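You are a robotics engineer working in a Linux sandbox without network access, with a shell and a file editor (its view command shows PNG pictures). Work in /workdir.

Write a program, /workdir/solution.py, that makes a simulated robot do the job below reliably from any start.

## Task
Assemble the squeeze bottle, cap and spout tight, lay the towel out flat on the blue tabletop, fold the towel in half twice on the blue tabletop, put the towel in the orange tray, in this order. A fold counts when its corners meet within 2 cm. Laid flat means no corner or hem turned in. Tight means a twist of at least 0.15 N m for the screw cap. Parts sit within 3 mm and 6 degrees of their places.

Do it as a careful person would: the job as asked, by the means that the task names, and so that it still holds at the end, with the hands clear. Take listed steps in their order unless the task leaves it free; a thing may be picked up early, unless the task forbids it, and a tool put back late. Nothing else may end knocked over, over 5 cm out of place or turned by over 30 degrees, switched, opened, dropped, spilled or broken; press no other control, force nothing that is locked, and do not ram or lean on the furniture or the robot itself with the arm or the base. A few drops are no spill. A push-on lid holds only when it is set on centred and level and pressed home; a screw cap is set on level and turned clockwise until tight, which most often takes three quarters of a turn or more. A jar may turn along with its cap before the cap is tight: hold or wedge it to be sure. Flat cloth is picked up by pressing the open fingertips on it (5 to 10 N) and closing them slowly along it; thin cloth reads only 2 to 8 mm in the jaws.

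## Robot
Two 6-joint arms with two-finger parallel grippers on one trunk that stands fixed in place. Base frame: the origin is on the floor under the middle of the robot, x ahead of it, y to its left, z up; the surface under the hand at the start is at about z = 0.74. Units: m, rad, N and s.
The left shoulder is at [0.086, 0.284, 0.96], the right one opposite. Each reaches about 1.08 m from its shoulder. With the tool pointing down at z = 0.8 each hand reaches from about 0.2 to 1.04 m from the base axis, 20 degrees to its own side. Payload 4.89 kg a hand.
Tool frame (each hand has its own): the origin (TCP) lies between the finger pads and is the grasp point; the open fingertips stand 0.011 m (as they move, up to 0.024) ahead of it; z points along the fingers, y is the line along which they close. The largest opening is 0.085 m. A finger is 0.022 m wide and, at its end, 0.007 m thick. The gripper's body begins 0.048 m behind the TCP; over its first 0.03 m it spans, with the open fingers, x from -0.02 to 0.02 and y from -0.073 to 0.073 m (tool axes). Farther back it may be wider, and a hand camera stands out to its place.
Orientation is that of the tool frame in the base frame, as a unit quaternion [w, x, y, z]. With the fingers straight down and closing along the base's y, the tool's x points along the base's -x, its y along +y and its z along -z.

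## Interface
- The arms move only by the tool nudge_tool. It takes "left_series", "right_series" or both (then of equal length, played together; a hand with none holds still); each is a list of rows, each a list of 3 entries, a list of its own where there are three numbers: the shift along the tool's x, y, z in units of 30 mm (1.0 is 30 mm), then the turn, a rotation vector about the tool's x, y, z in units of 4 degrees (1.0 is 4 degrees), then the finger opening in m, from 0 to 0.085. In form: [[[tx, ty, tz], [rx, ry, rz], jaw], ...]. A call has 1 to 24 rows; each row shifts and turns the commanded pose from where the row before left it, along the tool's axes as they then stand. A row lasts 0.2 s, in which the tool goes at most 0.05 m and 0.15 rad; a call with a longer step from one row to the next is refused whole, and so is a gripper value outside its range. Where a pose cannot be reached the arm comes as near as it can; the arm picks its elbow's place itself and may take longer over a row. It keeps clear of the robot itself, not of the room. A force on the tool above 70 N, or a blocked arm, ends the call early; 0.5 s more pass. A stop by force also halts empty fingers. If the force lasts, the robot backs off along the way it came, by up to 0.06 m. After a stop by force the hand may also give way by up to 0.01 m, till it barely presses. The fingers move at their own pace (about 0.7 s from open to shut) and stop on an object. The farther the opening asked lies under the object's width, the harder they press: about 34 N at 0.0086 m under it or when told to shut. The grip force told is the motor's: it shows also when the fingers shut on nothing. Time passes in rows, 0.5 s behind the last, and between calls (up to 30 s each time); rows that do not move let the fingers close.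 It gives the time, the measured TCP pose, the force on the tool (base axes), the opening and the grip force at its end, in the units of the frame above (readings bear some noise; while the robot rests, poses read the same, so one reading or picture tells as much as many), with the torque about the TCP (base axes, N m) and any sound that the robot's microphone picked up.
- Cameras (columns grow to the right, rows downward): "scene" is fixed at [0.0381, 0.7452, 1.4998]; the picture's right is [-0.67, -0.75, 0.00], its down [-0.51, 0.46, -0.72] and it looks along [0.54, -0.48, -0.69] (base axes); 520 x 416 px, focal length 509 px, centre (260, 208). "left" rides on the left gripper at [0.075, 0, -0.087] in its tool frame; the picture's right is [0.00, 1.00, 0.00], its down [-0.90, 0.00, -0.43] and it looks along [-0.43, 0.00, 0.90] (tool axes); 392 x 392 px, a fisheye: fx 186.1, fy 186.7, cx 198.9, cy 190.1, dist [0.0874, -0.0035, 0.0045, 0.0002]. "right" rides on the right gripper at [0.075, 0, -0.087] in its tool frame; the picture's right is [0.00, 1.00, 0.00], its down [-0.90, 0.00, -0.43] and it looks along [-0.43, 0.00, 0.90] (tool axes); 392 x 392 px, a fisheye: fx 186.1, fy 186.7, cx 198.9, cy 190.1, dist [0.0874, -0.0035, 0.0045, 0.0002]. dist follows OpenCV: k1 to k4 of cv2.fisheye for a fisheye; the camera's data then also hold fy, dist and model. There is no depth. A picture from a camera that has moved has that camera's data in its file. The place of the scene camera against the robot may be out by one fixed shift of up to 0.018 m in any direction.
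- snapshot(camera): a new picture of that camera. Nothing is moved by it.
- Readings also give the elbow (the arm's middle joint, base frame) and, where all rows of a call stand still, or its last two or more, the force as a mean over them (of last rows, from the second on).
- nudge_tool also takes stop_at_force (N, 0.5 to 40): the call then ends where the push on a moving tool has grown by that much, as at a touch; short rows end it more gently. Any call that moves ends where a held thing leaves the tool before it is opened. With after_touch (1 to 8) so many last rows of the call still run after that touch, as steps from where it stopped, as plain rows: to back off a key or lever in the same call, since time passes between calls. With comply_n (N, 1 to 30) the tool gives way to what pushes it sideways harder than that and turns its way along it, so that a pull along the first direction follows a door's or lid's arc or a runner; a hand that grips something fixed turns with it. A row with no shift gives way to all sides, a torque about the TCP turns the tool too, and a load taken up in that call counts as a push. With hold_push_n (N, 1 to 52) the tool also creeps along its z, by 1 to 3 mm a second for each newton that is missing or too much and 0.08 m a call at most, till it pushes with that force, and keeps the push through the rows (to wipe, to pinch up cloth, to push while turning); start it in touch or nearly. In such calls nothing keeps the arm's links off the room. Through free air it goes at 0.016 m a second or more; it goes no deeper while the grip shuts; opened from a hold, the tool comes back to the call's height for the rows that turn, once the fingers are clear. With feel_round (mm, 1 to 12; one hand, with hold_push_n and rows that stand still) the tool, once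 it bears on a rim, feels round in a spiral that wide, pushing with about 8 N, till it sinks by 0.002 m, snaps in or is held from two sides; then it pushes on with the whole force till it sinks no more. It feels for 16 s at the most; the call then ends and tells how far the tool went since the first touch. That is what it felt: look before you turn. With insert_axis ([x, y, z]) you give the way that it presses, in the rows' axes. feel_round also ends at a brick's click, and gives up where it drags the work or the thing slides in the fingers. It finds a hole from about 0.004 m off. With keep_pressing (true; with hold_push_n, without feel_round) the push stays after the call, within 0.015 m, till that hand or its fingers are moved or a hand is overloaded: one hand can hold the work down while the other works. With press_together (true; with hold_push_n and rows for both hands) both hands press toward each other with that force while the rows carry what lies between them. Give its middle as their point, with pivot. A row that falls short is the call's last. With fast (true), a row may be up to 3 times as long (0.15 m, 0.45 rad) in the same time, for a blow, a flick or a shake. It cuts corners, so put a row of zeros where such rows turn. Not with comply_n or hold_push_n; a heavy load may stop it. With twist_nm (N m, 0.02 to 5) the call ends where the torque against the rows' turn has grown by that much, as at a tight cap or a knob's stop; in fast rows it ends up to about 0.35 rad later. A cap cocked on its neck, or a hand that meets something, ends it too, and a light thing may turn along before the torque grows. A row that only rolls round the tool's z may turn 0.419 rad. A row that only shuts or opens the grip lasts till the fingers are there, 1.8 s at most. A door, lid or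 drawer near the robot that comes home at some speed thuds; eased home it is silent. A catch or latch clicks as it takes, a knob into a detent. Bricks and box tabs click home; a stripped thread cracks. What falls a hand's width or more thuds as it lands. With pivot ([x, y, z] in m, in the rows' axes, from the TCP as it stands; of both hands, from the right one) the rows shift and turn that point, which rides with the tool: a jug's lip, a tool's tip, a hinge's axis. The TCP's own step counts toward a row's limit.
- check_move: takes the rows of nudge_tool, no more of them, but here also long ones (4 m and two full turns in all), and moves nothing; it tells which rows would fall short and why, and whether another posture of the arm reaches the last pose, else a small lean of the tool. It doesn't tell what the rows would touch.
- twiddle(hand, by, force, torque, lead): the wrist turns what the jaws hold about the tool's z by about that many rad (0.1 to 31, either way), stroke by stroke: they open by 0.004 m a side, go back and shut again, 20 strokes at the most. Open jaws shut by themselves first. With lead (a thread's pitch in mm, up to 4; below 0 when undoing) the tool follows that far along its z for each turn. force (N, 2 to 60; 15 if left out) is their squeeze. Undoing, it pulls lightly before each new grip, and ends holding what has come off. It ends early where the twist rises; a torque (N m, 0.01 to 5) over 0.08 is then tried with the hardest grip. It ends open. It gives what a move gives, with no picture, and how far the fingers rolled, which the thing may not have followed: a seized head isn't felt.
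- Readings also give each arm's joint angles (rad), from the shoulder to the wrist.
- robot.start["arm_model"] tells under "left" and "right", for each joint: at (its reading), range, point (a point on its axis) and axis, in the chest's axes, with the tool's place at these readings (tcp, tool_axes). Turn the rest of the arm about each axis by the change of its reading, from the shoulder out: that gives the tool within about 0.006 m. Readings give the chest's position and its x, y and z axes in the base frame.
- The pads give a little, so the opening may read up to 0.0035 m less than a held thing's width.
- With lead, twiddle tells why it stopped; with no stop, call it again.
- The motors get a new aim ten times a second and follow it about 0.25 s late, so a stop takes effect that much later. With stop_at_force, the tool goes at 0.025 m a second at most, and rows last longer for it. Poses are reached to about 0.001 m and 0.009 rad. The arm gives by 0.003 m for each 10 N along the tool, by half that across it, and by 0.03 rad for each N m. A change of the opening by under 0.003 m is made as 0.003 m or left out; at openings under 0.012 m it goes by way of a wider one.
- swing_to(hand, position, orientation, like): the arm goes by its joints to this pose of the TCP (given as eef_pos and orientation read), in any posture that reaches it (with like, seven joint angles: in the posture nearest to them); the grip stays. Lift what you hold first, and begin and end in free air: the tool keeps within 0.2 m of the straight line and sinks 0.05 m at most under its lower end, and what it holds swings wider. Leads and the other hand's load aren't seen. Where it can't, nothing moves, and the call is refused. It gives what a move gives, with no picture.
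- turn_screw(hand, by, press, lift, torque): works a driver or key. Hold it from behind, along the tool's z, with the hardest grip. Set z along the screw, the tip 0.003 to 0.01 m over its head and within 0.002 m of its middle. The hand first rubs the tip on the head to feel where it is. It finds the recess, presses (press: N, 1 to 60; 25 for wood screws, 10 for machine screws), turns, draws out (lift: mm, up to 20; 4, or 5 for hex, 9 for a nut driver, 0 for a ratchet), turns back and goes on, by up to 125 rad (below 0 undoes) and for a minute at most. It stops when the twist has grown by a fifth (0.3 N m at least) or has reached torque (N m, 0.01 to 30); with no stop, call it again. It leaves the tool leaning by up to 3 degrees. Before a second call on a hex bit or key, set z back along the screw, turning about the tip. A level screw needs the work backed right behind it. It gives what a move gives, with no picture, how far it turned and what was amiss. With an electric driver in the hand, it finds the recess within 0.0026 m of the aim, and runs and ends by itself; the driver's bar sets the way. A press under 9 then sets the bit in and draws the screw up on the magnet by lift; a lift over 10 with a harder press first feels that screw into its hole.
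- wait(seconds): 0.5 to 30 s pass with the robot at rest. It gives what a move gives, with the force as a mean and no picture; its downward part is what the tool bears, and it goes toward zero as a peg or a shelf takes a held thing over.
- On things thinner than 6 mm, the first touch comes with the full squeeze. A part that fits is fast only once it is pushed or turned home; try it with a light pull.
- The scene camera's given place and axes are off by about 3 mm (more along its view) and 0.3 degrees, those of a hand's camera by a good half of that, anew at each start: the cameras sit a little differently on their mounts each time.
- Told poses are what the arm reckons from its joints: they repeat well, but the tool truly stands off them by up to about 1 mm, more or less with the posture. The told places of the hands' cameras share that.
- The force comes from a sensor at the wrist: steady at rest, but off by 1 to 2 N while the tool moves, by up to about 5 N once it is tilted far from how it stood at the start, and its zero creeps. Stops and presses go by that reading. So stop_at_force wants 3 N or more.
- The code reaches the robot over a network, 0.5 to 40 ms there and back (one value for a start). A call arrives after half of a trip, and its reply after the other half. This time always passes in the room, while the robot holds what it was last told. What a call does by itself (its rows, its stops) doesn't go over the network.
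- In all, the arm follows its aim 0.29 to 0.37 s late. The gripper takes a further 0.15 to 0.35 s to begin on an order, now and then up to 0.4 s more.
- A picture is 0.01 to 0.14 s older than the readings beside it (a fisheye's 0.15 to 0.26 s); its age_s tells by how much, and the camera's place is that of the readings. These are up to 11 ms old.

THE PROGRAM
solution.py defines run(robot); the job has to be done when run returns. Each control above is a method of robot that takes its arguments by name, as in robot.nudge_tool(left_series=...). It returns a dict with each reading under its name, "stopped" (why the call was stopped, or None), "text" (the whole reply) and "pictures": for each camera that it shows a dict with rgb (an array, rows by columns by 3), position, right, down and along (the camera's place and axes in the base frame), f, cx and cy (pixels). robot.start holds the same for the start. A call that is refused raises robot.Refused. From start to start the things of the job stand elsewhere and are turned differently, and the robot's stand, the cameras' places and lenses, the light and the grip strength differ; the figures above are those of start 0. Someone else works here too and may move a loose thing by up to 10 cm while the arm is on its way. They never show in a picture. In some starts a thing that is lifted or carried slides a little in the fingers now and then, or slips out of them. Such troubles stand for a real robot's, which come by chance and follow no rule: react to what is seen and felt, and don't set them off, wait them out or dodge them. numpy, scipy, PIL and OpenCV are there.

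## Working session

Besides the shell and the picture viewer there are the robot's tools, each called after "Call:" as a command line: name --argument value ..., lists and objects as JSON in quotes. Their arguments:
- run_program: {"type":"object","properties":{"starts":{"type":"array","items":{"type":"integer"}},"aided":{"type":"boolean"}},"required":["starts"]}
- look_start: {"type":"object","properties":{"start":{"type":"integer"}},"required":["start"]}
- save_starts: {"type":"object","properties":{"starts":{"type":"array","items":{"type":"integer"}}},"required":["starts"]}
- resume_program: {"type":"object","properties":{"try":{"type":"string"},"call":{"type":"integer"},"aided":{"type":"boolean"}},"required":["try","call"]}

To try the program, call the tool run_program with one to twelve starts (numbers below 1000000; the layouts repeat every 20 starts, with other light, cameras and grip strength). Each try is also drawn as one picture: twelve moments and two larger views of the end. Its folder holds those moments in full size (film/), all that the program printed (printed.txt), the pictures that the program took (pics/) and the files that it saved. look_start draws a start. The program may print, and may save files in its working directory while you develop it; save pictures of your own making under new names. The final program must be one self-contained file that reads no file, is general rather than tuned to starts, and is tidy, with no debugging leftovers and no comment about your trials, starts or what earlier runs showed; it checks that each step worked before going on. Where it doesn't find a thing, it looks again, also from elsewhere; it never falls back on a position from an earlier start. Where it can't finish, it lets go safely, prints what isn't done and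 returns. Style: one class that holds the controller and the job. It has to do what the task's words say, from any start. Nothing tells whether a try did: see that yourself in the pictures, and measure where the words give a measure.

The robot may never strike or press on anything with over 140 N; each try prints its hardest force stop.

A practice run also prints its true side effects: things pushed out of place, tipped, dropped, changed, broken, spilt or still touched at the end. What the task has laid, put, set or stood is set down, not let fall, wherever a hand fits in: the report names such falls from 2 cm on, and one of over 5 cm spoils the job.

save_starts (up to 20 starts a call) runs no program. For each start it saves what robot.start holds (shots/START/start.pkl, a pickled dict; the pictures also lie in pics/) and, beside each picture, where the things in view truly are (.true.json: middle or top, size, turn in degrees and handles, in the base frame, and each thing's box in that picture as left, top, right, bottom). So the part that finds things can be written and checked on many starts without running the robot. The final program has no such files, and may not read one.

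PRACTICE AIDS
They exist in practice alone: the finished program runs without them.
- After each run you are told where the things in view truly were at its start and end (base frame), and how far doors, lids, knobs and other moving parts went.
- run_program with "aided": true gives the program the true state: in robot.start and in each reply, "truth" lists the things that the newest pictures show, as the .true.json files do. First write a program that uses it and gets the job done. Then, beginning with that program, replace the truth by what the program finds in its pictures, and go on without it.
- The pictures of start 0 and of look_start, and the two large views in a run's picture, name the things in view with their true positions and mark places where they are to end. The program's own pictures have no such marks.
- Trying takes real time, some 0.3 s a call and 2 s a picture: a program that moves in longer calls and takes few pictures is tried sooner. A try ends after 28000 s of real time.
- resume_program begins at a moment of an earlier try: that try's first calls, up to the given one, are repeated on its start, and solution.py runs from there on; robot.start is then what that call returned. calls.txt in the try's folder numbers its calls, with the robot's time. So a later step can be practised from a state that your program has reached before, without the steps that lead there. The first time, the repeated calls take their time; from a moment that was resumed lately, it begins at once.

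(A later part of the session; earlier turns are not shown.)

```bash
cd /workdir; ls; wc -l src/*.py; cat dev/mk.sh; cat src/a_head.py
```

```text
__pycache__
dev
pics
runs
shots
solution.py
src
start0
tmp
  542 src/a_head.py
  143 src/b_motion.py
  143 src/c_survey.py
  365 src/d_bottle.py
  346 src/e_towel.py
   28 src/f_run.py
 1567 total
#!/bin/bash
# mk.sh x1 -> solution.py = src/*.py + dev/over.py + dev/bt.py + dev/x1.py
cd /workdir; cat src/[a-f]_*.py dev/over.py dev/bt.py dev/tw.py dev/$1.py > solution.py; python3 -m py_compile solution.py; date +%H:%M:%S
"""Assemble the squeeze bottle, lay the towel out, fold it twice and put it in the tray."""
from itertools import chain
from types import SimpleNamespace

import cv2
import numpy as np
from scipy.spatial.transform import Rotation

HANDS = ("left", "right")
SIDE = {"left": 1.0, "right": -1.0}
UP = np.array([0.0, 0.0, 1.0])
LEFT = np.array([0.0, 1.0])
TABLE = 0.74
OPEN = 0.085
TIPS = 0.024
TRAVEL = TABLE + 0.23
ARM_BASE = {"left": np.array([0.06, 0.42]), "right": np.array([0.06, -0.42])}
TOWEL_LONG, TOWEL_SHORT, MARGIN, STRIPE = 0.435, 0.316, 0.021, 0.021
INSET = 0.03
HOLDER = 0.05

# Heights of the bottle's parts where they stand and where they belong.
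NECK, SEATED_TUBE, TIGHT_CAP = TABLE + 0.128, TABLE + 0.130, TABLE + 0.140
LOOSE_TUBE, LOOSE_CAP, COLLAR = TABLE + 0.126, TABLE + 0.025, TABLE + 0.062

# Round marks: the radii of a dark middle and of the lighter band round it.
MOUTH = (0.006, 0.009, 0.010, 0.012)
BORE = (0.0, 0.002, 0.004, 0.009)
CAP_HOLE = (0.0, 0.003, 0.005, 0.009)

# Parts that stand: the height of the TCP and of their foot when they are gripped, their width there and the opening asked.
STANDING = {"bottle": (NECK + 0.01, TABLE, 0.0246, 0.0), "capped bottle": (TIGHT_CAP + 0.008, TABLE, 0.0328, 0.0),
            "tube": (LOOSE_TUBE + 0.019, TABLE + 0.006, 0.0236, 0.018), "cap": (LOOSE_CAP + 0.008, TABLE, 0.0328, 0.0),
            "spout": (COLLAR + 0.017, COLLAR - 0.018, 0.0127, 0.0)}

# Parts that lie on their side, about the point where they are gripped and with x toward their upper end: their colour and the least
# fit that counts, their outline as bars (from, to, half width), the height and slope of their axis and the way to their foot;
# then the grip: its width and the opening asked, the tool's lean, and how far the point lies ahead of the TCP.
LYING = {
    "bottle": SimpleNamespace(colour="white", least=0.68, bars=[((-0.079, 0), (0.025, 0), 0.032), ((0, 0), (0.038, 0), 0.023), ((0, 0), (0.057, 0), 0.015)],
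                              rest=0.028, slope=0.0, foot=0.075, size=0.055, squeeze=0.048, lean=-0.35, ahead=0.003),
    "tube": SimpleNamespace(colour="white", least=0.55, bars=[((-0.125, 0), (-0.01, 0), 0.003), ((-0.019, 0), (-0.005, 0), 0.01)],
                            rest=0.0124, slope=0.075, foot=0.125, size=0.0236, squeeze=0.018, lean=0.0, ahead=0.0136),
    "cap": SimpleNamespace(colour="cap", least=0.55, bars=[((-0.0125, 0), (0.0125, 0), 0.0165)],
                           rest=0.0145, slope=0.0, foot=0.0145, size=0.0328, squeeze=0.0, lean=-0.6, ahead=0.018),
    "spout": SimpleNamespace(colour="yellow", least=0.45, bars=[((-0.022, 0), (0.016, 0), 0.0033), ((-0.012, 0), (0.002, 0), 0.0065), ((0.015, 0), (0.027, 0.02), 0.0025)],
                             rest=0.0065, slope=0.0, foot=0.022, size=0.0127, squeeze=0.0, lean=0.0, ahead=0.019)}

# Where the hand needs room on the table, about the TCP and with the camera at -x.
HAND = np.array([[0, 0.035], [0, -0.035], [0, 0.06], [0, -0.06], [-0.05, 0], [-0.075, 0.015], [-0.075, -0.015], [-0.095, 0]])

# A step that may be tried again, and a thing that can't be found.
Failed, Lost = RuntimeError, LookupError


def unit(v):
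    v = np.asarray(v, float)
    return v / np.linalg.norm(v)


def norm(v):
    return float(np.linalg.norm(v))


def at(xy, z):
    return np.array([xy[0], xy[1], z], float)


def across(v):
    """The plane vector turned a quarter to the left."""
    return np.array([-v[1], v[0]], float)


def heading(v):
    return float(np.arctan2(v[1], v[0]))


def toward(angle):
    return np.array([np.cos(angle), np.sin(angle)])


def wrap(angle):
    return (angle + np.pi) % (2 * np.pi) - np.pi


def turned(axis, angle):
    return Rotation.from_rotvec(unit(axis) * angle).as_matrix()


def down(yaw=0.0):
    """Tool axes with the fingers down and the camera looking along yaw."""
    return turned(UP, yaw) @ np.diag([-1.0, 1.0, -1.0])


def leaned(axes, way, angle):
    """The axes with the fingertips swung by angle toward a direction of the plane."""
    return turned([way[1], -way[0], 0.0], angle) @ axes


def within_reach(hand, position):
    """The position, drawn in toward the arm's base as far as a hand that points down needs it."""
    offset = position[:2] - ARM_BASE[hand]
    limit = np.sqrt(0.835 - (position[2] - 0.71) ** 2)
    return at(ARM_BASE[hand] + offset * min(1.0, limit / norm(offset)), position[2])


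def wrist_yaw(place, yaw):
    """The nearest yaw that the left wrist can take over a place."""
    arm = heading(place[:2] - ARM_BASE["left"]) + 0.27
    return float(np.clip(yaw, max(arm - 2.7, -2.7), min(arm + 2.7, 2.7)))


def project(pic, points):
    """Pixels (column, row) of base-frame points in a hand camera's picture."""
    d = np.asarray(points, float) - pic["position"]
    x, y, z = d @ pic["right"], d @ pic["down"], d @ pic["along"]
    r = np.hypot(x, y) + 1e-12
    t = np.arctan2(r, z)
    s = t * (1 + np.polyval([*pic["dist"][::-1], 0.0], t * t)) / r
    return np.stack([pic["cx"] - 0.5 + pic["f"] * x * s, pic["cy"] - 0.5 + pic["fy"] * y * s], -1)


def unhidden(pic, uv):
    """Which pixels show the room, not the open gripper or the lens's rim."""
    u, v = (uv[..., 0] - pic["cx"]) / pic["f"], (uv[..., 1] - pic["cy"]) / pic["fy"]
    rows, columns = pic["rgb"].shape[:2]
    inside = (uv[..., 0] > 1) & (uv[..., 0] < columns - 2) & (uv[..., 1] > 1) & (uv[..., 1] < rows - 2)
    return inside & (np.hypot(u, v) < 1.15) & ((v < 0.12) | (pic["open"] & (np.abs(u) < 0.3) & (v < 0.56)))


def colours(rgb):
    """Log red over blue, log green over blue and log brightness."""
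    log = np.log(rgb.astype(np.float32) + 6)
    return np.stack([log[..., 0] - log[..., 2], log[..., 1] - log[..., 2], log.mean(-1)], -1)


def table_colour(pic):
    """The colour of the tabletop, which is the bluest large thing in any view."""
    c = colours(cv2.GaussianBlur(pic["rgb"], (0, 0), 1.5))[::2, ::2].reshape(-1, 3)
    c = c[c[:, 2] > 4.3]
    return np.median(c[c[:, 0] < np.percentile(c[:, 0], 8) + 0.12], axis=0)


def burnt(rgb):
    return rgb[..., :2].min(-1) > 246


def tints(pic, rgb):
    """The colours of an image drawn from a picture, relative to the tabletop's; what is burnt out counts as white."""
    warm, green, light = np.moveaxis(colours(rgb) - table_colour(pic), -1, 0)
    return np.where(burnt(rgb), warm.clip(0.3), warm), green, light


def plan_view(pic, centre, half, cell, z=TABLE):
    """The picture laid on a level plane, with its colours relative to the tabletop's."""
    steps = half - (np.arange(round(2 * half / cell)) + 0.5) * cell
    xy = np.stack(np.meshgrid(centre[0] + steps, centre[1] + steps, indexing="ij"), -1)
    uv = project(pic, np.dstack([xy, np.full(xy.shape[:2], z)])).astype(np.float32)
    rgb = cv2.remap(cv2.GaussianBlur(pic["rgb"], (0, 0), 0.6), uv[..., 0], uv[..., 1], cv2.INTER_LINEAR)
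    warm, green, light = tints(pic, rgb)
    seen = unhidden(pic, uv)
    return SimpleNamespace(
        xy=xy, cell=cell, eye=pic["position"], rgb=rgb, seen=seen, warm=warm, green=green, light=light,
        blue=seen & (warm < 0.2) & (green < 0.3) & (light > -0.9),
        white=seen & (np.abs(warm - 0.36) < 0.14) & (light > -0.5),
        red=seen & (warm - green > 0.6) & (green < 0.48),
        orange=seen & (warm > 0.9) & (green > 0.52),
        yellow=seen & (warm > 0.65) & (green > 0.62 * warm),
        cap=seen & (green - warm > 0.3))


def whole_view(pic, z=TABLE):
    return plan_view(pic, (0.7, 0.0), 0.85, 0.0025, z)


def cells(view, points):
    """The index of points of the plane in the images of a plan view."""
    index = np.round((view.xy[0, 0] - points) / view.cell).astype(int).clip(0, len(view.xy) - 1)
    return index[..., 0], index[..., 1]


def sample(view, image, points):
    return image[cells(view, points)]


def clearance(view, things):
    """The distance of each place from the nearest thing."""
    return cv2.distanceTransform((~things).astype(np.uint8), cv2.DIST_L2, 5) * view.cell


def band_kernel(cell, inner, outer, sector=None):
    """A filter that averages over a ring, or over one eighth of it."""
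    steps = np.arange(-round(outer / cell), round(outer / cell) + 1) * cell
    x, y = np.meshgrid(steps, steps, indexing="ij")
    kernel = (np.hypot(x, y) >= inner) & (np.hypot(x, y) <= outer)
    if sector is not None and inner > 0:
        kernel &= np.abs(wrap(np.arctan2(y, x) - sector * np.pi / 4)) <= np.pi / 8
    return (kernel / kernel.sum()).astype(np.float32)


def band_mean(view, image, inner, outer, sector=None):
    return cv2.filter2D(image.astype(np.float32), -1, band_kernel(view.cell, inner, outer, sector))


def peaks(view, score, least, apart=0.03):
    """The places where a score is highest, best first."""
    score, found = score.copy(), []
    while score.max() > least and len(found) < 3:
        found.append(view.xy.reshape(-1, 2)[score.argmax()])
        score[np.linalg.norm(view.xy - found[-1], axis=-1) < apart] = least
    return found


def find_mark(pic, guess, z, radii, reach):
    """The middle of a round mark at height z within reach of a guess, or None."""
    view = plan_view(pic, guess, reach + 0.015, 0.0004, z)
    inner, outer = (np.array([band_mean(view, view.light, *band, k) for k in range(8)]) for band in (radii[:2], radii[2:]))
    contrast = np.sort(outer - inner, axis=0) * (1 + band_mean(view, burnt(view.rgb), *radii[2:]))
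    if radii is CAP_HOLE:
        coloured = band_mean(view, view.cap, 0.004, 0.014) > 0.6
    else:
        coloured = band_mean(view, view.seen & (np.abs(view.warm - 0.36) < 0.14), 0.0, 0.0105) > 0.9
    even = (contrast[:3].mean(0) - 2 * outer.std(0)) * (coloured & (np.linalg.norm(view.xy - guess, axis=-1) < reach))
    if even.max() < 0.19:
        return None
    near = np.linalg.norm(view.xy - view.xy.reshape(-1, 2)[even.argmax()], axis=-1) < 0.003
    score = contrast.mean(0)[near]
    return np.average(view.xy[near], axis=0, weights=(score - 0.7 * score.max()).clip(0))


def find_raised(pics, guess, z, radii):
    """The middle of a round mark near a guess, if two views bear out that it is at height z."""
    first, second = (find_mark(pic, guess, z, radii, 0.03) for pic in pics)
    return None if first is None or second is None or norm(second - first) > 0.0028 else first


def find_spout(pic, guess, reach):
    """The middle of the spout's collar in the holder and the heading of its nozzle, seen from straight above, or None."""
    view = plan_view(pic, guess, reach + 0.03, 0.0004, COLLAR)
    stout = band_mean(view, view.yellow, 0.0, 0.0065) * (band_mean(view, view.cap, 0.0, 0.02) < 0.02)
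    stout[np.linalg.norm(view.xy - guess, axis=-1) > reach] = 0
    if stout.max() < 0.7:
        return None
    spout = blob(view.yellow, stout == stout.max())
    stem = view.xy[spout & (stout > 0.9 * stout.max())].mean(0)
    nozzle = view.xy[spout & (np.linalg.norm(view.xy - stem, axis=-1) > 0.009)]
    if len(nozzle) < 30 or fit_box(view.xy[spout])[2] > 0.046 or sample(view, band_mean(view, view.blue, 0.008, 0.016), stem) > 0.3:
        return None
    along = unit(nozzle.mean(0) - stem)
    back = np.percentile((view.xy[spout] - stem) @ along, 0.7)
    return stem + (back + 0.006) * along, heading(along)


def on_bottle(pic, place):
    """Whether the bottle's round shoulder shows round a place."""
    view = plan_view(pic, place, 0.04, 0.001, TABLE + 0.095)
    shoulder, beside = (np.abs(np.linalg.norm(view.xy - place, axis=-1) - radius) < 0.002 for radius in (0.024, 0.033))
    return (view.white | view.yellow | view.cap)[shoulder].mean() > 0.93 and view.white[beside].mean() < 0.45


def find_top(pic, guess):
    """The middle of the standing bottle near a guess and how many parts are on it, or None."""
    view = plan_view(pic, guess, 0.05, 0.0005, TIGHT_CAP)
    capped = band_mean(view, view.cap | view.yellow, 0.0, 0.016)
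    if capped.max() > 0.85 and band_mean(view, view.yellow, 0.0, 0.016)[capped > 0.85].min() > 0.12:
        tops = [(view.xy[capped > capped.max() - 0.03].mean(0), 3)]
    else:
        marks = ((2, TIGHT_CAP, CAP_HOLE), (0, NECK, MOUTH), (1, SEATED_TUBE, BORE))
        tops = ((find_mark(pic, guess, z, radii, 0.03), parts) for parts, z, radii in marks)
    return next((top for top in tops if top[0] is not None and on_bottle(pic, top[0])), None)


def outline_points(part, step):
    """Points that fill a lying part's outline, and points of a band round it."""
    steps = np.arange(-0.14, 0.07, step) + step / 3
    points = np.stack(np.meshgrid(steps, step * np.arange(-round(0.04 / step), round(0.04 / step) + 1)), -1).reshape(-1, 2)
    beyond = []
    for start, end, half in part.bars:
        offset, along = points - np.add(start, end) / 2, np.subtract(end, start)
        beyond.append(np.maximum(np.abs(offset @ unit(along)) - norm(along) / 2, np.abs(offset @ across(unit(along))) - half))
    beyond = np.min(beyond, axis=0)
    return points[beyond < 0], points[(beyond > step / 2) & (beyond < step * 1.5 + 0.001)]


def fit_outline(view, shown, part, places, angles, step):
    """For each place, how well the part's outline fits what is shown there at best, and its axes in that fit."""
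    body, band = (points[::1 + len(points) * len(places) // 150000] for points in outline_points(part, step))
    frames = np.array([[toward(a), side * across(toward(a))] for a in angles for side in (1, -1)])
    scores = np.array([sample(view, shown, places[:, None] + body @ f).mean(1)
                       * (1 - sample(view, shown, places[:, None] + band @ f).mean(1)) for f in frames])
    return scores.max(0), frames[scores.argmax(0)]


def likely_places(pics, part, allowed):
    """The places where the pictures of the whole table may show a lying part, best first."""
    views = [whole_view(pic, TABLE + part.rest * 0.8) for pic in pics]
    view, shown = views[0], np.sum([getattr(v, part.colour) for v in views], axis=0) / (np.sum([v.seen for v in views], axis=0) + 0.2)
    near = allowed & (band_mean(view, shown, 0.0, 0.01) > 0.1) & (band_mean(view, shown, part.size, part.size + 0.01) < 0.6)
    near[::2] = near[:, ::2] = False
    score = np.zeros(near.shape)
    if near.any():
        score[near] = fit_outline(view, shown, part, view.xy[near], np.radians(np.arange(0, 360, 4)), 0.003)[0]
    return peaks(view, score, 0.2)


def fit_lying(pic, part, guess, base):
    """The best fit near a guess of a part that lies at that height over the table."""
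    view = plan_view(pic, guess, 0.18, 0.001, TABLE + base + part.rest * 0.8)
    shown = cv2.GaussianBlur(getattr(view, part.colour).astype(np.float32), (0, 0), 1.0)
    place, angle = guess, 0.0
    for reach, grain, sweep, turn in ((0.03, 0.003, 180, 4), (0.003, 0.0005, 5, 1)):
        steps = np.arange(-reach, reach + 1e-6, grain)
        places = place + np.stack(np.meshgrid(steps, steps), -1).reshape(-1, 2)
        scores, frames = fit_outline(view, shown, part, places, angle + np.radians(np.arange(-sweep, sweep, turn)), max(grain, 0.001))
        place, frame = places[scores.argmax()], frames[scores.argmax()]
        angle = heading(frame[0])
    return SimpleNamespace(place=place, up=frame[0], base=base, frame=frame, view=view, score=scores.max())


def find_lying(pics, part, guess):
    """A part that two views show near a guess, on the table or on something low, with the points it covers and the room round it; or None."""
    found = fit_lying(pics[0], part, guess, 0.0)
    shift, way = fit_lying(pics[1], part, found.place, 0.0).place - found.place, pics[0]["position"] - pics[1]["position"]
    base = shift @ unit(way[:2]) * (found.view.eye[2] - TABLE) / norm(way[:2] + shift)
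    if base > 0.02 > part.rest:
        found = fit_lying(pics[0], part, found.place, base)
    if found.score < part.least or base > HOLDER + 0.02:
        return None
    view, own = found.view, np.zeros(found.view.seen.shape, bool)
    own[cells(view, found.place + outline_points(part, 0.001)[0] @ found.frame)] = True
    found.points = view.xy[getattr(view, part.colour) & grown(own, 9)]
    found.room = clearance(view, opened(view.seen & (view.warm > 0.2) & ~grown(own, 11), 3))
    return found


def crowding(found, middle, yaw, width):
    """How badly a grip on a lying part is hemmed in by other things."""
    frame = np.array([toward(yaw), across(toward(yaw))])
    fingers = np.array([(x, side * (width / 2 + y)) for x in (-0.009, 0, 0.009) for side in (-1, 1) for y in (0.005, 0.01, 0.014)])
    return (15 * (0.004 - sample(found.view, found.room, middle + fingers @ frame)).clip(0).sum()
            + (0.03 - sample(found.view, found.room, middle + HAND @ frame)).clip(0).sum())


def awkward(found, width):
    """Whether a lying part is turned or hemmed in so that it can't be gripped with the camera toward its upper end."""
    yaw = heading(-found.up)
    return wrist_yaw(found.place, yaw) != yaw or (not found.base and crowding(found, found.place, yaw, width) > 0.02)


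def clearest_grip(found):
    """The middle, yaw and width of a grip on a lying part that keeps the hand clear of other things; not the same each time."""
    centre, options = found.points.mean(0), []
    for spot in found.points[::1 + len(found.points) // 60]:
        for yaw in np.linspace(wrist_yaw(spot, -np.pi), wrist_yaw(spot, np.pi), 21):
            side = across(toward(yaw))
            between = (found.points[np.abs((found.points - spot) @ toward(yaw)) < 0.012] - spot) @ side
            middle, width = spot + side * (between.max() + between.min()) / 2, np.ptp(between)
            cost = crowding(found, middle, yaw, width) + 2 * width + 10 * (width > 0.068) + 1.5 * norm(middle - centre) + 0.005 * abs(yaw)
            options.append((cost + np.random.uniform(0, 0.03), middle, yaw, width))
    return min(options, key=lambda option: option[0])[1:]


def bottle_likeness(pic, places):
    """How well the picture fits a bottle that stands at each of the places, and where it can tell."""
    rows, columns = pic["rgb"].shape[:2]
    warm = tints(pic, cv2.GaussianBlur(pic["rgb"], (0, 0), 0.6))[0]
    white, blue = np.abs(warm - 0.36) < 0.14, warm < 0.2
    ray = places - pic["position"][:2]
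    side = ray[..., ::-1] * [-1, 1] / (np.linalg.norm(ray, axis=-1, keepdims=True) + 1e-9)

    def share(mask, spots):
        uv = np.array([project(pic, np.dstack([places + offset * side, np.full(places.shape[:2], TABLE + z)]))
                       for offset, z in spots])
        hit = mask[uv[..., 1].round().astype(int).clip(0, rows - 1), uv[..., 0].round().astype(int).clip(0, columns - 1)]
        return hit.mean(0), unhidden(pic, uv).all(0)

    inside, seen = share(white, [(s * 0.022, z) for s in (-1, 0, 1) for z in (0.003, 0.03, 0.09)] + [(0, 0.11), (0, 0.127)])
    beside, _ = share(blue, [(s * 0.037, z) for s in (-1, 1) for z in (0.003, 0.03, 0.06, 0.09)])
    return inside ** 3 * (0.3 + 0.7 * beside), seen


def disc(size):
    size = max(1, round(size)) | 1
    return cv2.getStructuringElement(cv2.MORPH_ELLIPSE, (size, size))


def opened(mask, size):
    return cv2.morphologyEx(mask.astype(np.uint8), cv2.MORPH_OPEN, disc(size)) > 0


def hull(mask):
    if not mask.any():
        return mask
    return cv2.fillConvexPoly(np.zeros(mask.shape, np.uint8), cv2.convexHull(cv2.findNonZero(mask.astype(np.uint8))), 1) > 0


def grown(mask, size):
    return cv2.dilate(mask.astype(np.uint8), disc(size)) > 0


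def filled(mask):
    outlines, _ = cv2.findContours(mask.astype(np.uint8), cv2.RETR_EXTERNAL, cv2.CHAIN_APPROX_NONE)
    return cv2.drawContours(np.zeros(mask.shape, np.uint8), outlines, -1, 1, -1) > 0


def blob(mask, weight):
    """The connected part of mask that holds the most of weight; empty if none holds any."""
    count, labels = cv2.connectedComponents(mask.astype(np.uint8))
    score = np.bincount(labels[mask & weight], minlength=count)
    return (labels == score.argmax()) & mask


def outline(view, mask):
    """The points round a connected mask, in order."""
    lines, _ = cv2.findContours(mask.astype(np.uint8), cv2.RETR_EXTERNAL, cv2.CHAIN_APPROX_NONE)
    line = max(lines, key=len)[:, 0]
    return view.xy[line[:, 1], line[:, 0]]


def farthest(points, direction, depth=0.001):
    """The middle of the points that lie farthest along a direction."""
    reach = points @ unit(direction)
    best = points[reach.argmax()]
    return points[(reach >= reach.max() - depth) & (np.linalg.norm(points - best, axis=1) < 0.02)].mean(0)


def fit_line(points):
    middle = points.mean(0)
    return middle, np.linalg.svd(points - middle, full_matrices=False)[2][0]


def fit_box(points):
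    """Middle, long axis, length and width of the smallest rectangle round the points."""
    (x, y), (a, b), angle = cv2.minAreaRect((points * 1000).astype(np.float32))
    axis = toward(np.radians(angle))
    return np.array([x, y]) / 1000, axis if a >= b else across(axis), max(a, b) / 1000, min(a, b) / 1000


def inside(box, points, margin=0.0):
    offset = points - box.middle
    return (np.abs(offset @ box.axis) < box.length / 2 + margin) & (np.abs(offset @ across(box.axis)) < box.width / 2 + margin)


def behind(view, box):
    """Where a box that stands on the table covers a plan view."""
    shares = np.linspace(0, box.height / (view.eye[2] - TABLE), 3)
    return np.any([inside(box, view.xy + (view.eye[:2] - view.xy) * s, 0.004) for s in shares], axis=0)


def measure_towel(view, mask):
    """The box round the towel's outline, the outline's corners (far or near, left or right) and how well they fill the box."""
    rim = outline(view, mask)
    middle, axis, _, _ = fit_box(rim)
    axis = max(axis, across(axis), key=lambda a: abs(a[1]))
    left = axis * np.sign(axis[1])
    far = -across(left)
    depth, breadth = np.ptp(rim @ far), np.ptp(rim @ left)
    corners = {(i, j): farthest(rim, i * far + j * left) for i in (-1, 1) for j in (-1, 1)}
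    blunt = max(norm(middle + (i * depth * far + j * breadth * left) / 2 - c) for (i, j), c in corners.items())
    area = mask.sum() * view.cell ** 2
    return SimpleNamespace(view=view, mask=mask, stripes=opened(view.red & mask, 9), rim=rim, middle=middle, left=left, far=far,
                           corners=corners, depth=depth, breadth=breadth, blunt=blunt, fill=area / (depth * breadth),
                           spread=area / (TOWEL_LONG * TOWEL_SHORT))


def stripe_depths(towel, start, end, skip):
    """How far the stripe's outer and inner border lie inside the outline, along a side that has the towel to its left."""
    along = unit(end - start)
    steps, offsets = np.arange(skip, norm(end - start) - skip, 0.004), np.arange(-0.05, 0.09, 0.001)
    points = start + steps[:, None, None] * along + offsets[None, :, None] * across(along)
    cloth, stripe = (np.where(sample(towel.view, image, points), offsets, np.nan) for image in (towel.mask, towel.stripes))
    hem = np.fmin.reduce(cloth, axis=1)
    return np.fmin.reduce(stripe, axis=1) - hem, np.fmax.reduce(stripe, axis=1) - hem


def hem_lies_out(towel, end, skip=0.006):
    """Whether the near (-1) or far (1) hem shows its whole white margin outside the stripe, all along but for that much at either end."""
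    side = towel.corners[end, -end], towel.corners[end, end]
    return norm(side[1] - side[0]) > TOWEL_LONG - 2 * skip and bool((stripe_depths(towel, *side, skip)[0] >= MARGIN - 0.005).all())


def hems_meet(towel, start, end):
    """Whether the layers' hems lie on each other along a side: no lower one shows much beyond the top one."""
    outer, inner = stripe_depths(towel, start, end, 0.012)
    return bool(((outer >= MARGIN - 0.005) & (inner <= MARGIN + STRIPE + 0.013)).all())


def ridged(towel):
    """Whether a ridge or a turned-back layer casts a shadow on the towel's plain part."""
    light = towel.view.light[~grown(~towel.mask, 21) & ~grown(towel.stripes, 31)]
    return light.min() < np.median(light) - 0.2


def stripe_pieces(towel, edge):
    """The long pieces of stripe, longest first: a spot inside either end, their side, near (-1) or far (1), and whether they run steeply."""
    count, labels = cv2.connectedComponents(towel.stripes.astype(np.uint8))
    pieces = []
    for label in range(1, count):
        points = towel.view.xy[labels == label]
        middle, along = fit_line(points)
        steep = abs(along[1]) < 0.65
        points = points[np.abs(points[:, 0] - edge - 0.19) < (0.17 if steep else 1.0)]
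        reach = (points - middle) @ along * np.copysign(1, along[1])
        if len(reach) and np.ptp(reach) > (0.19 if steep else 0.22):
            right, left = (points[np.abs((s * reach).max() - INSET - s * reach) < 0.012].mean(0) for s in (-1, 1))
            end = 1 if (towel.view.xy[towel.mask].mean(0) - right) @ across(left - right) > 0 else -1
            if min(right[0], left[0]) > edge + 0.03:
                pieces.append(SimpleNamespace(length=np.ptp(reach), right=right, left=left, end=end, steep=steep))
    return sorted(pieces, key=lambda p: -p.length)


def trailing_path(start, end, length):
    """A path for cloth that hangs by that length: its lower end is set down and dragged, and the rest follows."""
    way, spare = np.sign(end - start), abs(end - start) - length
    path = [(start, length + 0.03), (start + 0.01 * way, length + 0.01), (start + 0.06 * way, length - 0.02),
            (start + (0.06 + spare) * way, length - 0.04), (end - 0.015 * way, 0.024), (end, 0.009)]
    return [(depth, 0, height, 0) for depth, height in path]


def draping_path(end, length):
    """A path for folded cloth that hangs by that length: it is lowered beyond the table's edge and drawn onto the top.

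    The fingers end pitched back, since a sharp bend at their tips would leave the lower half short.
    """
    path = [(-0.07, length + 0.04, 0), (-0.07, 0.10, 0.15), (-0.02, 0.05, 0.45), (0.04, 0.035, 0.5), (end - 0.09, 0.03, 0.55), (end, 0.016, 0.62)]
    return [(depth, 0, height, pitch) for depth, height, pitch in path]


def hem_path(end, overhang):
    """A path that lays the towel down by one hem. The other trails, drawn over the table's edge or dragged on the top."""
    length = TOWEL_SHORT - 0.052
    if end < 0:
        return trailing_path(*((0.31, -0.012) if overhang else (0.35, 0.05)), length)
    return [(depth, 0, height, 0) for depth, height in ((-0.06, 0.32), (-0.06, 0.17), (0.03, 0.16), (0.2, 0.09), (0.295, 0.024), (0.31, 0.009))]


def sideways_path(end, side, slack):
    """A path that lays the towel down so that the side that dangles trails as well."""
    path = [(0.0, 1, 0.35), (0.02, 1, 0.29), (0.08, 1, 0.24), (0.19, 1, 0.17), (0.23, 0.7, 0.12), (0.29, 0.07, 0.03), (0.30, 0, 0.009)]
    return [(0.01 + way if end > 0 else 0.35 - way, side * (min(0.14, 2 * slack + 0.02) * trail - slack), height, 0) for way, trail, height in path]
```

```bash
cd /workdir; cat src/e_towel.py
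```

```text
    # ---- seeing the towel ----

    def look_down(self, centre):
        """A picture from high above a place, taken with the nearer hand while the other is parked."""
        hand, other = ("right", "left") if centre[1] < self.lane() + 0.15 else ("left", "right")
        self.rise(TABLE + 0.17)
        self.move({hand: (within_reach(hand, at(centre, TABLE + 0.28) + [0.075, 0, 0]), down(), OPEN), other: self.parked(other)}, rest=1)
        return self.picture(hand)

    def see_towel(self, centre):
        """The towel's shape as seen from above a place, or None if it isn't near there."""
        view = plan_view(self.look_down(centre), centre, 0.40, 0.001)
        depth = view.xy[..., 0] - self.edge
        pale = view.seen & (depth > 0.003) & (depth < 0.45) & (view.warm > 0.19) & (view.green < 0.5) & ~grown(view.orange, 4)
        tray = behind(view, self.places["tray"])
        pale &= ~tray | hull(opened(tray & pale & (view.warm < 0.6) & (view.light > 0), 5))
        if "holder" in self.places:
            pale &= ~behind(view, self.places["holder"])
        mask = filled(blob(opened(pale, 4), opened(view.red, 5) & ~grown(view.orange, 15)))
        return measure_towel(view, mask) if mask.sum() > 5000 else None

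    def find_towel(self, expected):
        """See the towel from above its middle, wherever it lies."""
        for centre in (expected, self.in_lane(0.18), self.places["tray"].middle, self.in_lane(0.18) + 0.3 * LEFT):
            towel = self.see_towel(centre)
            if towel is not None and (abs(towel.middle - centre) > [0.13, 0.1]).any():
                towel = self.see_towel(towel.middle)
            if towel is not None:
                return towel
        raise Lost("the towel is not in sight")

    def folds_in(self, towel):
        """0 for a towel that lies flat, 1 and 2 for one that is neatly folded so often, else None."""
        c = towel.corners
        if towel.fill < 0.93 or towel.blunt > 0.02 or towel.rim[:, 0].min() < self.edge + 0.012:
            return None
        if self.ironed and towel.depth > TOWEL_SHORT - 0.006 and hem_lies_out(towel, -1) and hem_lies_out(towel, 1):
            return 0
        if abs(towel.depth - TOWEL_SHORT / 2 - 0.005) < 0.008 and hem_lies_out(towel, -1) and hems_meet(towel, c[-1, 1], c[-1, -1]):
            return 1
        if abs(towel.depth - TOWEL_LONG / 2 - 0.009) < 0.009 and abs(towel.breadth - TOWEL_SHORT / 2 - 0.007) < 0.008 and towel.blunt < 0.015:
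            return 2 if any(hems_meet(towel, c[s, s], c[-s, s]) for s in (-1, 1)) and not ridged(towel) else None
        return None

    def note(self, *a):
        pass

    # ---- handling cloth ----

    def pair(self, middle, left, half, height, pitch=0.0):
        """A station with the hands side by side along left, shutting across it, the fingertips at that height.

        The cameras stand outward, hands that are close together lean apart, and pitch swings the fingertips back.
        """
        lean, yaw = np.clip(2.3 * (0.12 - half), 0.0, 0.25), np.clip(heading(-across(left)), -1.55, 1.55)
        axes = {h: leaned(leaned(down(yaw - SIDE[h] * np.pi / 2), -SIDE[h] * left, lean), across(left), pitch) for h in HANDS}
        return {h: (at(middle + SIDE[h] * half * left, TABLE + height) - TIPS * r[:, 2], r) for h, r in axes.items()}

    def between(self, right, left):
        """A station with the fingertips on the table at two spots."""
        return self.pair((left + right) / 2, unit(left - right), norm(left - right) / 2, 0.0)

    def in_lane(self, depth):
        return np.array([self.edge + depth, self.lane()])

    def half_span(self):
        tips = [self.pos(h) + TIPS * self.axes(h)[:, 2] for h in HANDS]
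        return norm(tips[0] - tips[1]) / 2

    def hover(self, station, opening):
        self.move({h: (at(p, max(self.pos(h)[2], TABLE + 0.1)), r, opening) for h, (p, r) in station.items()},
                  {h: (p + 0.025 * UP,) for h, (p, r) in station.items()}, rest=1, within=0.002)

    def bear_down(self, hands):
        self.play({h: [[[0, 0, 0], [0, 0, 0], 0.0]] * 4 for h in hands}, hold_push_n=4)

    def press(self, station, opening):
        """Bring the fingertips down on the cloth at a station that has them on the table."""
        self.hover(station, opening)
        self.move({h: (p + 0.004 * UP, r) for h, (p, r) in station.items()}, step=0.005, stop_at_force=5)

    def pinch(self, station, opening, push, least=0.001):
        """Press the open fingers on the cloth and shut them along it: narrow and light for the top layer, wide for two.

        A hand that catches too little smooths it back and tries harder.
        """
        self.press(station, opening)
        hands, jaws = list(station), [opening] * 5
        for harder in (0, 3):
            jaws += [*np.arange(jaws[-1], 0.001, -0.005), 0, 0, 0]
            for part in (jaws[:-16], jaws[-16:]) if len(jaws) > 24 else (jaws,):
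                self.play({h: [[[0, 0, 0], [0, 0, 0], float(w)] for w in part] for h in hands}, hold_push_n=push + harder)
            self.note("pinched", [self.width(h) for h in station])
            hands = [h for h in station if self.width(h) < least]
            if not hands:
                return
            opening += 0.005
            jaws = [*np.arange(0.015, opening, 0.005), opening, opening, opening]
        raise Failed("the towel is not in the fingers")

    def scoop(self, hand, spot, inward):
        """Pin all layers at a spot with one finger, and sweep their edge against it with the other, which is tilted down to the table."""
        opening, axes = 0.042, leaned(down(heading(across(inward))), inward, 0.17)
        self.press({hand: (at(spot - inward * opening / 2, TABLE + 0.002) - TIPS * axes[:, 2], axes)}, opening)
        sense = np.sign(axes[:2, 1] @ inward)
        gaps = [*[opening] * 4, *np.repeat(np.arange(opening, 0.0115, -0.005), 2), 0.005, 0.005, 0.005]
        self.play({hand: [[[0, float(sense * (old - new) / 2 / 0.03), 0], [0, 0, 0], float(new if new > 0.01 else 0.0)]
                          for old, new in zip([opening] + gaps, gaps)]}, hold_push_n=8)
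        self.note("scooped", self.width(hand))
        self.go(hand, self.pos(hand) + 0.02 * UP + at(0.01 * inward, 0), step=0.01, rest=2)
        self.note("lifted", self.width(hand))
        self.expect_cloth([hand], 0.0035)

    def wipe(self, station, ways):
        """Press shut fingertips on the cloth at a station and draw it along the table, each hand by its way."""
        self.press(station, 0.0)
        self.bear_down(station)
        count = int(np.clip(max(map(norm, ways.values())) / 0.006, 1, 24))
        self.play({h: [[(self.axes(h).T @ at(ways[h], 0) / count / 0.03).tolist(), [0, 0, 0], 0.0]] * count for h in station}, hold_push_n=4)
        self.move({h: (self.pos(h) + 0.05 * UP,) for h in station}, step=0.02)

    def expect_cloth(self, hands, least=0.001):
        if any(self.width(h) < least for h in hands):
            raise Failed("the towel is not in the fingers")

    def let_go(self, hands, outward, opening=0.045):
        """Open the fingers away from the cloth's body and lift them off."""
        start = {h: self.pos(h) for h in hands}
        self.move(*[{h: (start[h] + at(outward, 0) * w / 2, None, w) for h in hands} for w in (0.014, 0.024, 0.034, opening)], rest=3, within=1)
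        self.move({h: (self.pos(h) + 0.08 * UP,) for h in hands}, step=0.02, within=1)

    def part_hands(self):
        """Draw hands that are close together or low apart, as far as they come, and slowly, since cloth may cling to both."""
        way = (self.pos("left") - self.pos("right"))[:2]
        if norm(way) < 0.2 or max(self.pos(h)[2] for h in HANDS) < TABLE + 0.04:
            step = at(0.005 * unit(unit(way) + LEFT), 0.003)
            for _ in range(6):
                series = {h: self.rows(h, [(self.pos(h) + k * step * [SIDE[h], SIDE[h], 1], self.axes(h), self.jaw[h]) for k in range(1, 13)]) for h in HANDS}
                if not self.play(series, stop_at_force=30):
                    return

    def lay(self, half, path, step=0.014):
        """Lay down what hangs from both hands along a path of (depth, aside, height, pitch) in the lane."""
        stations = [self.pair(self.in_lane(depth) + aside * LEFT, LEFT, half, height, pitch) for depth, aside, height, pitch in path]
        self.move(stations[0], step=0.025, rest=4)
        self.expect_cloth(HANDS)
        self.move(*stations[1:], step=step)
        self.let_go(HANDS, (np.sign(path[-1][0] - path[0][0]), 0), 0.03 if path[-1][3] else 0.045)

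    def set_down(self):
        """Put whatever cloth is held up down in the lane and open the hands."""
        holding = [h for h in HANDS if 0.001 < self.width(h) < 0.02 and self.pos(h)[2] > TABLE + 0.06]
        idle = [h for h in HANDS if h not in holding]
        if any(self.width(h) < 0.025 for h in idle):
            self.move({h: (None, None, max(0.05, self.jaw[h])) for h in idle}, rest=1, within=1)
        if not holding:
            self.part_hands()
        self.rise(TABLE + 0.17, idle)
        if len(holding) == 2:
            half = self.half_span()
            self.move(self.pair(self.in_lane(0.10), LEFT, half, 0.2), self.pair(self.in_lane(0.28), LEFT, half, 0.012), step=0.02)
        elif holding:
            hand, side = holding[0], SIDE[holding[0]] * LEFT
            self.move({idle[0]: self.parked(idle[0]), hand: (within_reach(hand, at(self.pos(hand), TABLE + 0.33)),)}, step=0.03)
            self.move({hand: (at(self.in_lane(0.2) - 0.08 * side, TABLE + 0.33), down(heading(-side)))},
                      {hand: (at(self.in_lane(0.2) + 0.19 * side, TABLE + TIPS + 0.012),)}, step=0.02)
        if holding:
            self.let_go(holding, (0, 0))

    # ---- laying the towel out ----

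    def spread(self, towel):
        """One step toward a towel that lies flat in the lane."""
        in_tray = inside(self.places["tray"], towel.view.xy[towel.mask]).mean()
        far = max(towel.corners[1, s][0] for s in (-1, 1)) - self.edge
        unfolded = towel.depth > TOWEL_SHORT - 0.006 and towel.breadth > TOWEL_LONG - 0.003 and all(hem_lies_out(towel, end, 0.03) for end in (-1, 1))
        if unfolded and not self.ironed and towel.rim[:, 0].min() > self.edge + 0.008:
            return self.iron(towel)
        self.ironed = False
        if in_tray > 0.03 or abs(towel.rim[:, 1] - self.lane()).max() > 0.34:
            return self.fetch(towel)
        if hem_lies_out(towel, 1) and towel.spread > 0.72 and far < TOWEL_SHORT - 0.015:
            return self.slide(towel)
        end, loose = -self.held_end, None
        pieces = stripe_pieces(towel, self.edge) if self.misses < 2 else []
        whole = sorted((p for p in pieces if p.length > TOWEL_LONG - 0.016), key=lambda p: p.end != end)
        if whole or (pieces and (pieces[0].steep or self.slack < -0.015)):
            piece = (whole or pieces)[0]
            end, station = piece.end, self.between(piece.right, piece.left)
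        else:
            loose = self.doubled if self.short_passes > 1 else None
            station = self.choose_spots(towel, end, loose)
        if station is None:
            return self.fetch(towel)
        self.note("hang", end, bool(whole), loose)
        half = self.hang(station, 0.35 if loose else 0.30)
        self.slack, self.passes = TOWEL_LONG / 2 - INSET - half, self.passes + 1
        self.note("slack", self.slack)
        if loose:
            self.last_loose, self.short_passes = loose, 0
            path = sideways_path(end, SIDE[loose], self.slack)
        else:
            self.short_passes = self.short_passes + 1 if self.slack > 0.012 and towel.spread > 0.6 else 0
            self.doubled = max(HANDS, key=lambda h: self.width(h) - 0.003 * (h == self.last_loose) - 0.0002 * SIDE[h])
            end *= -1 if self.passes % 7 == 6 else 1
            path = hem_path(end, overhang=bool(whole) and towel.spread > 0.75)
        self.held_end = end
        self.lay(min(half, TOWEL_LONG / 2 - INSET + 0.005), path, step=0.02)

    def fetch(self, towel):
        """Bring a towel that lies astray into the lane with one hand."""
        inmost = cv2.distanceTransform(towel.mask.astype(np.uint8), cv2.DIST_L2, 5) * towel.view.cell
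        points = towel.view.xy[inmost >= min(0.03, inmost.max())]
        spot = points[np.linalg.norm(points - self.in_lane(0.2), axis=1).argmin()]
        hand = "left" if spot[1] > self.lane() else "right"
        self.move({h: self.parked(h) for h in HANDS})
        self.pinch({hand: (at(spot, TABLE + TIPS), down())}, 0.035, 3)
        self.shift(hand, 0.1 * UP)
        self.set_down()

    def choose_spots(self, towel, end, loose):
        """A station on two spots toward the near (-1) or far (1) end, clear of the corners and well inside the loose side."""
        view = towel.view
        usable = view.xy[..., 0] > self.edge + 0.04
        stripes, body = towel.stripes & ~grown(~view.red, 9), ~grown(~towel.mask, 51 + 10 * ((self.passes + self.misses) % 3))
        for area, ahead in ((stripes, end), (body, end), (body, 0), (towel.mask, 0))[self.misses % 4 > 1:]:
            points = view.xy[area & usable]
            if not len(points):
                continue
            ways = {"right": (ahead, -0.8 - 0.4 * np.sin(2.0 * (self.passes + self.misses))), "left": (0.6 * ahead, 1.0)}
            ends = {h: farthest(points, ways[h]) for h in HANDS}
            span = norm(ends["left"] - ends["right"])
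            insets = {h: np.clip(span - 0.22, 0.025, 0.11) if h == loose else np.clip((span - 0.14) / 2, 0.005, 0.025) for h in HANDS}
            points = points[np.all([np.linalg.norm(points - ends[h], axis=1) > insets[h] for h in HANDS], axis=0)]
            if not len(points):
                continue
            spots = {h: farthest(points, ways[h], 0.01) for h in HANDS}
            apart = spots["left"] - spots["right"]
            if apart[1] < 0.115:
                continue
            station = self.between(spots["right"], spots["left"])
            for h in HANDS if area is stripes else ():
                along = fit_line(view.xy[towel.stripes & (np.linalg.norm(view.xy - spots[h], axis=-1) < 0.028)])[1]
                limit = min(0.8, 6 * (norm(apart) - 0.115))
                twist = np.clip(wrap(2 * (heading(along) - heading(apart))) / 2, -limit, limit)
                station[h] = station[h][0], turned(UP, twist) @ station[h][1]
            return station
        return None

    def hang(self, station, height):
        """Lift the towel by two spots and pull them taut. Half the distance between them."""
        self.misses += 1
        self.pinch(station, 0.035, 3)
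        self.misses = 0
        middle = self.in_lane(0.2)
        self.move({h: (self.pos(h) + 0.05 * UP,) for h in HANDS}, self.pair(middle, LEFT, self.half_span() - 0.005, height), step=0.03, rest=1)
        self.move(self.pair(middle, LEFT, TOWEL_LONG / 2 + 0.01, height), step=0.003, stop_at_force=3)
        return self.half_span() - 0.002

    def slide(self, towel):
        """Press shut fingers on the far corners and draw the towel away from the edge, which unrolls what trails."""
        c = towel.corners
        along = unit(c[1, 1] - c[1, -1])
        station = self.between(*[c[1, s] + 0.03 * across(along) - s * 0.016 * along for s in (-1, 1)])
        half = norm(station["left"][0] - station["right"][0]) / 2 + 0.002
        goal = self.pair(self.in_lane(TOWEL_SHORT + 0.008), LEFT, half, 0.0)
        self.note("slide")
        self.wipe(station, {h: (goal[h][0] - station[h][0])[:2] for h in HANDS})

    def iron(self, towel):
        """Sweep shut fingertips out over each corner and press it flat."""
        self.ironed = True
        self.note("iron")
        for end in (1, -1):
            inner, *sweep = [self.pair(towel.middle + end * (TOWEL_SHORT / 2 - inset) * towel.far, towel.left, TOWEL_LONG / 2 - inset, height)
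                             for inset, height in ((0.042, 0.0), (0.042, 0.005), (0.008, 0.005))]
            self.hover(inner, 0.0)
            self.move(*sweep, step=0.006)
            self.bear_down(HANDS)
            self.rise(TABLE + 0.1)

    # ---- folding and stowing ----

    def fold_lengthwise(self, towel):
        """Lift the towel along its middle so that the halves hang together, and lay them down."""
        c = towel.corners
        right, left = ((c[-1, s] + c[1, s]) / 2 for s in (-1, 1))
        middle, along, half = (left + right) / 2, unit(left - right), norm(left - right) / 2 - 0.012
        self.passes = 0
        self.pinch(self.pair(middle, along, half, 0.0), 0.04, 7)
        length = TOWEL_SHORT / 2 - 0.018
        self.move(self.pair(middle, along, half, length + 0.03), step=0.015)
        self.lay(half + 0.001, draping_path(0.22, length))

    def fold_across(self, towel):
        """Lift the strip across its middle, turn it a quarter in the air and lay it down."""
        half, length, sense = 0.059, TOWEL_LONG / 2 - 0.022, 1 if self.lane() < 0.01 else -1
        middle = np.mean(list(towel.corners.values()), axis=0) + 0.004 * towel.far
        lines = [toward(np.pi / 2 + a) for a in np.linspace(heading(towel.far) - sense * np.pi / 2, 0.0, 7)]
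        self.move(self.pair(middle, LEFT, 0.2, 0.15), self.pair(middle, lines[0], 0.1, 0.12))
        self.pinch(self.pair(middle, lines[0], half, 0.0), 0.048, 9, least=0.003)
        self.move(*[self.pair(p, line, half, length + 0.04) for p, line in zip(np.linspace(middle, self.in_lane(0.04), 7), lines)], step=0.015, turn=0.08)
        self.lay(half, draping_path(0.24, length))
        self.move(self.pair(self.in_lane(0.2), LEFT, 0.12, 0.15))

    def put_in_tray(self, towel):
        """Take the folded towel by the middle of its last crease and draw it over the table's edge and the rim into the tray."""
        self.locate_tray()
        hand, tray, c = "right", self.places["tray"], towel.corners
        inward = across(unit(c[1, 1] - c[1, -1]))
        aside = np.copysign(0.008, (towel.view.xy[towel.stripes].mean(0) - towel.middle) @ towel.left)
        spot = (c[1, 1] + c[1, -1]) / 2 + 0.028 * inward + aside * towel.left
        self.scoop(hand, spot, inward)
        axes = down(heading(across(-tray.axis)))
        edge = min(-0.18, (self.edge - tray.middle[0]) / tray.axis[0])
        path = [(edge - 0.07, 0.25, 0), (edge - 0.07, 0.08, 0.3), (edge + 0.02, 0.045, 0.2), (-0.175, 0.085, 0.1), (-0.13, 0.085, 0),
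                (-0.07, 0.05, 0), (0.054, 0.04, 0), (0.077, 0.018, 0)]
        poses = [(at(tray.middle + along * tray.axis + aside * across(tray.axis), TABLE + height), leaned(axes, -tray.axis, pitch)) for along, height, pitch in path]
        stations = [{hand: (tips - TIPS * r[:, 2], r)} for tips, r in poses]
        self.go(hand, at(spot + 0.10 * inward, TABLE + TIPS + 0.185), step=0.018)
        self.move({hand: (at(spot + 0.12 * inward, TABLE + TIPS + 0.25),)}, stations[0], step=0.012, rest=3)
        self.expect_cloth([hand])
        self.move(*stations[1:], step=0.012)
        self.let_go([hand], tray.axis, 0.04)
        self.locate_tray()

    def do_towel(self):
        """Look, take the step that the towel is ready for, and look again; start over where a fold is not neat."""
        reached, expected = None, self.in_lane(0.22)
        for _ in range(140):
            try:
                self.set_down()
                towel = self.find_towel(expected)
                folds, expected = self.folds_in(towel), self.in_lane(0.18)
                reached = None if folds and (reached is None or folds > reached + 1) else folds
                self.note("folds", reached, towel.depth, towel.breadth, towel.fill, towel.blunt)
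                self.done[1:] = [reached is not None, reached == 2, reached == 2 and bool(inside(self.places["tray"], towel.rim).all())]
                if all(self.done[1:]):
                    return
                {None: self.spread, 0: self.fold_lengthwise, 1: self.fold_across, 2: self.put_in_tray}[reached](towel)
                if reached == 2:
                    expected = self.places["tray"].middle
            except Failed as error:
                self.note("mishap", error)
        raise Failed("the towel does not come right")
```

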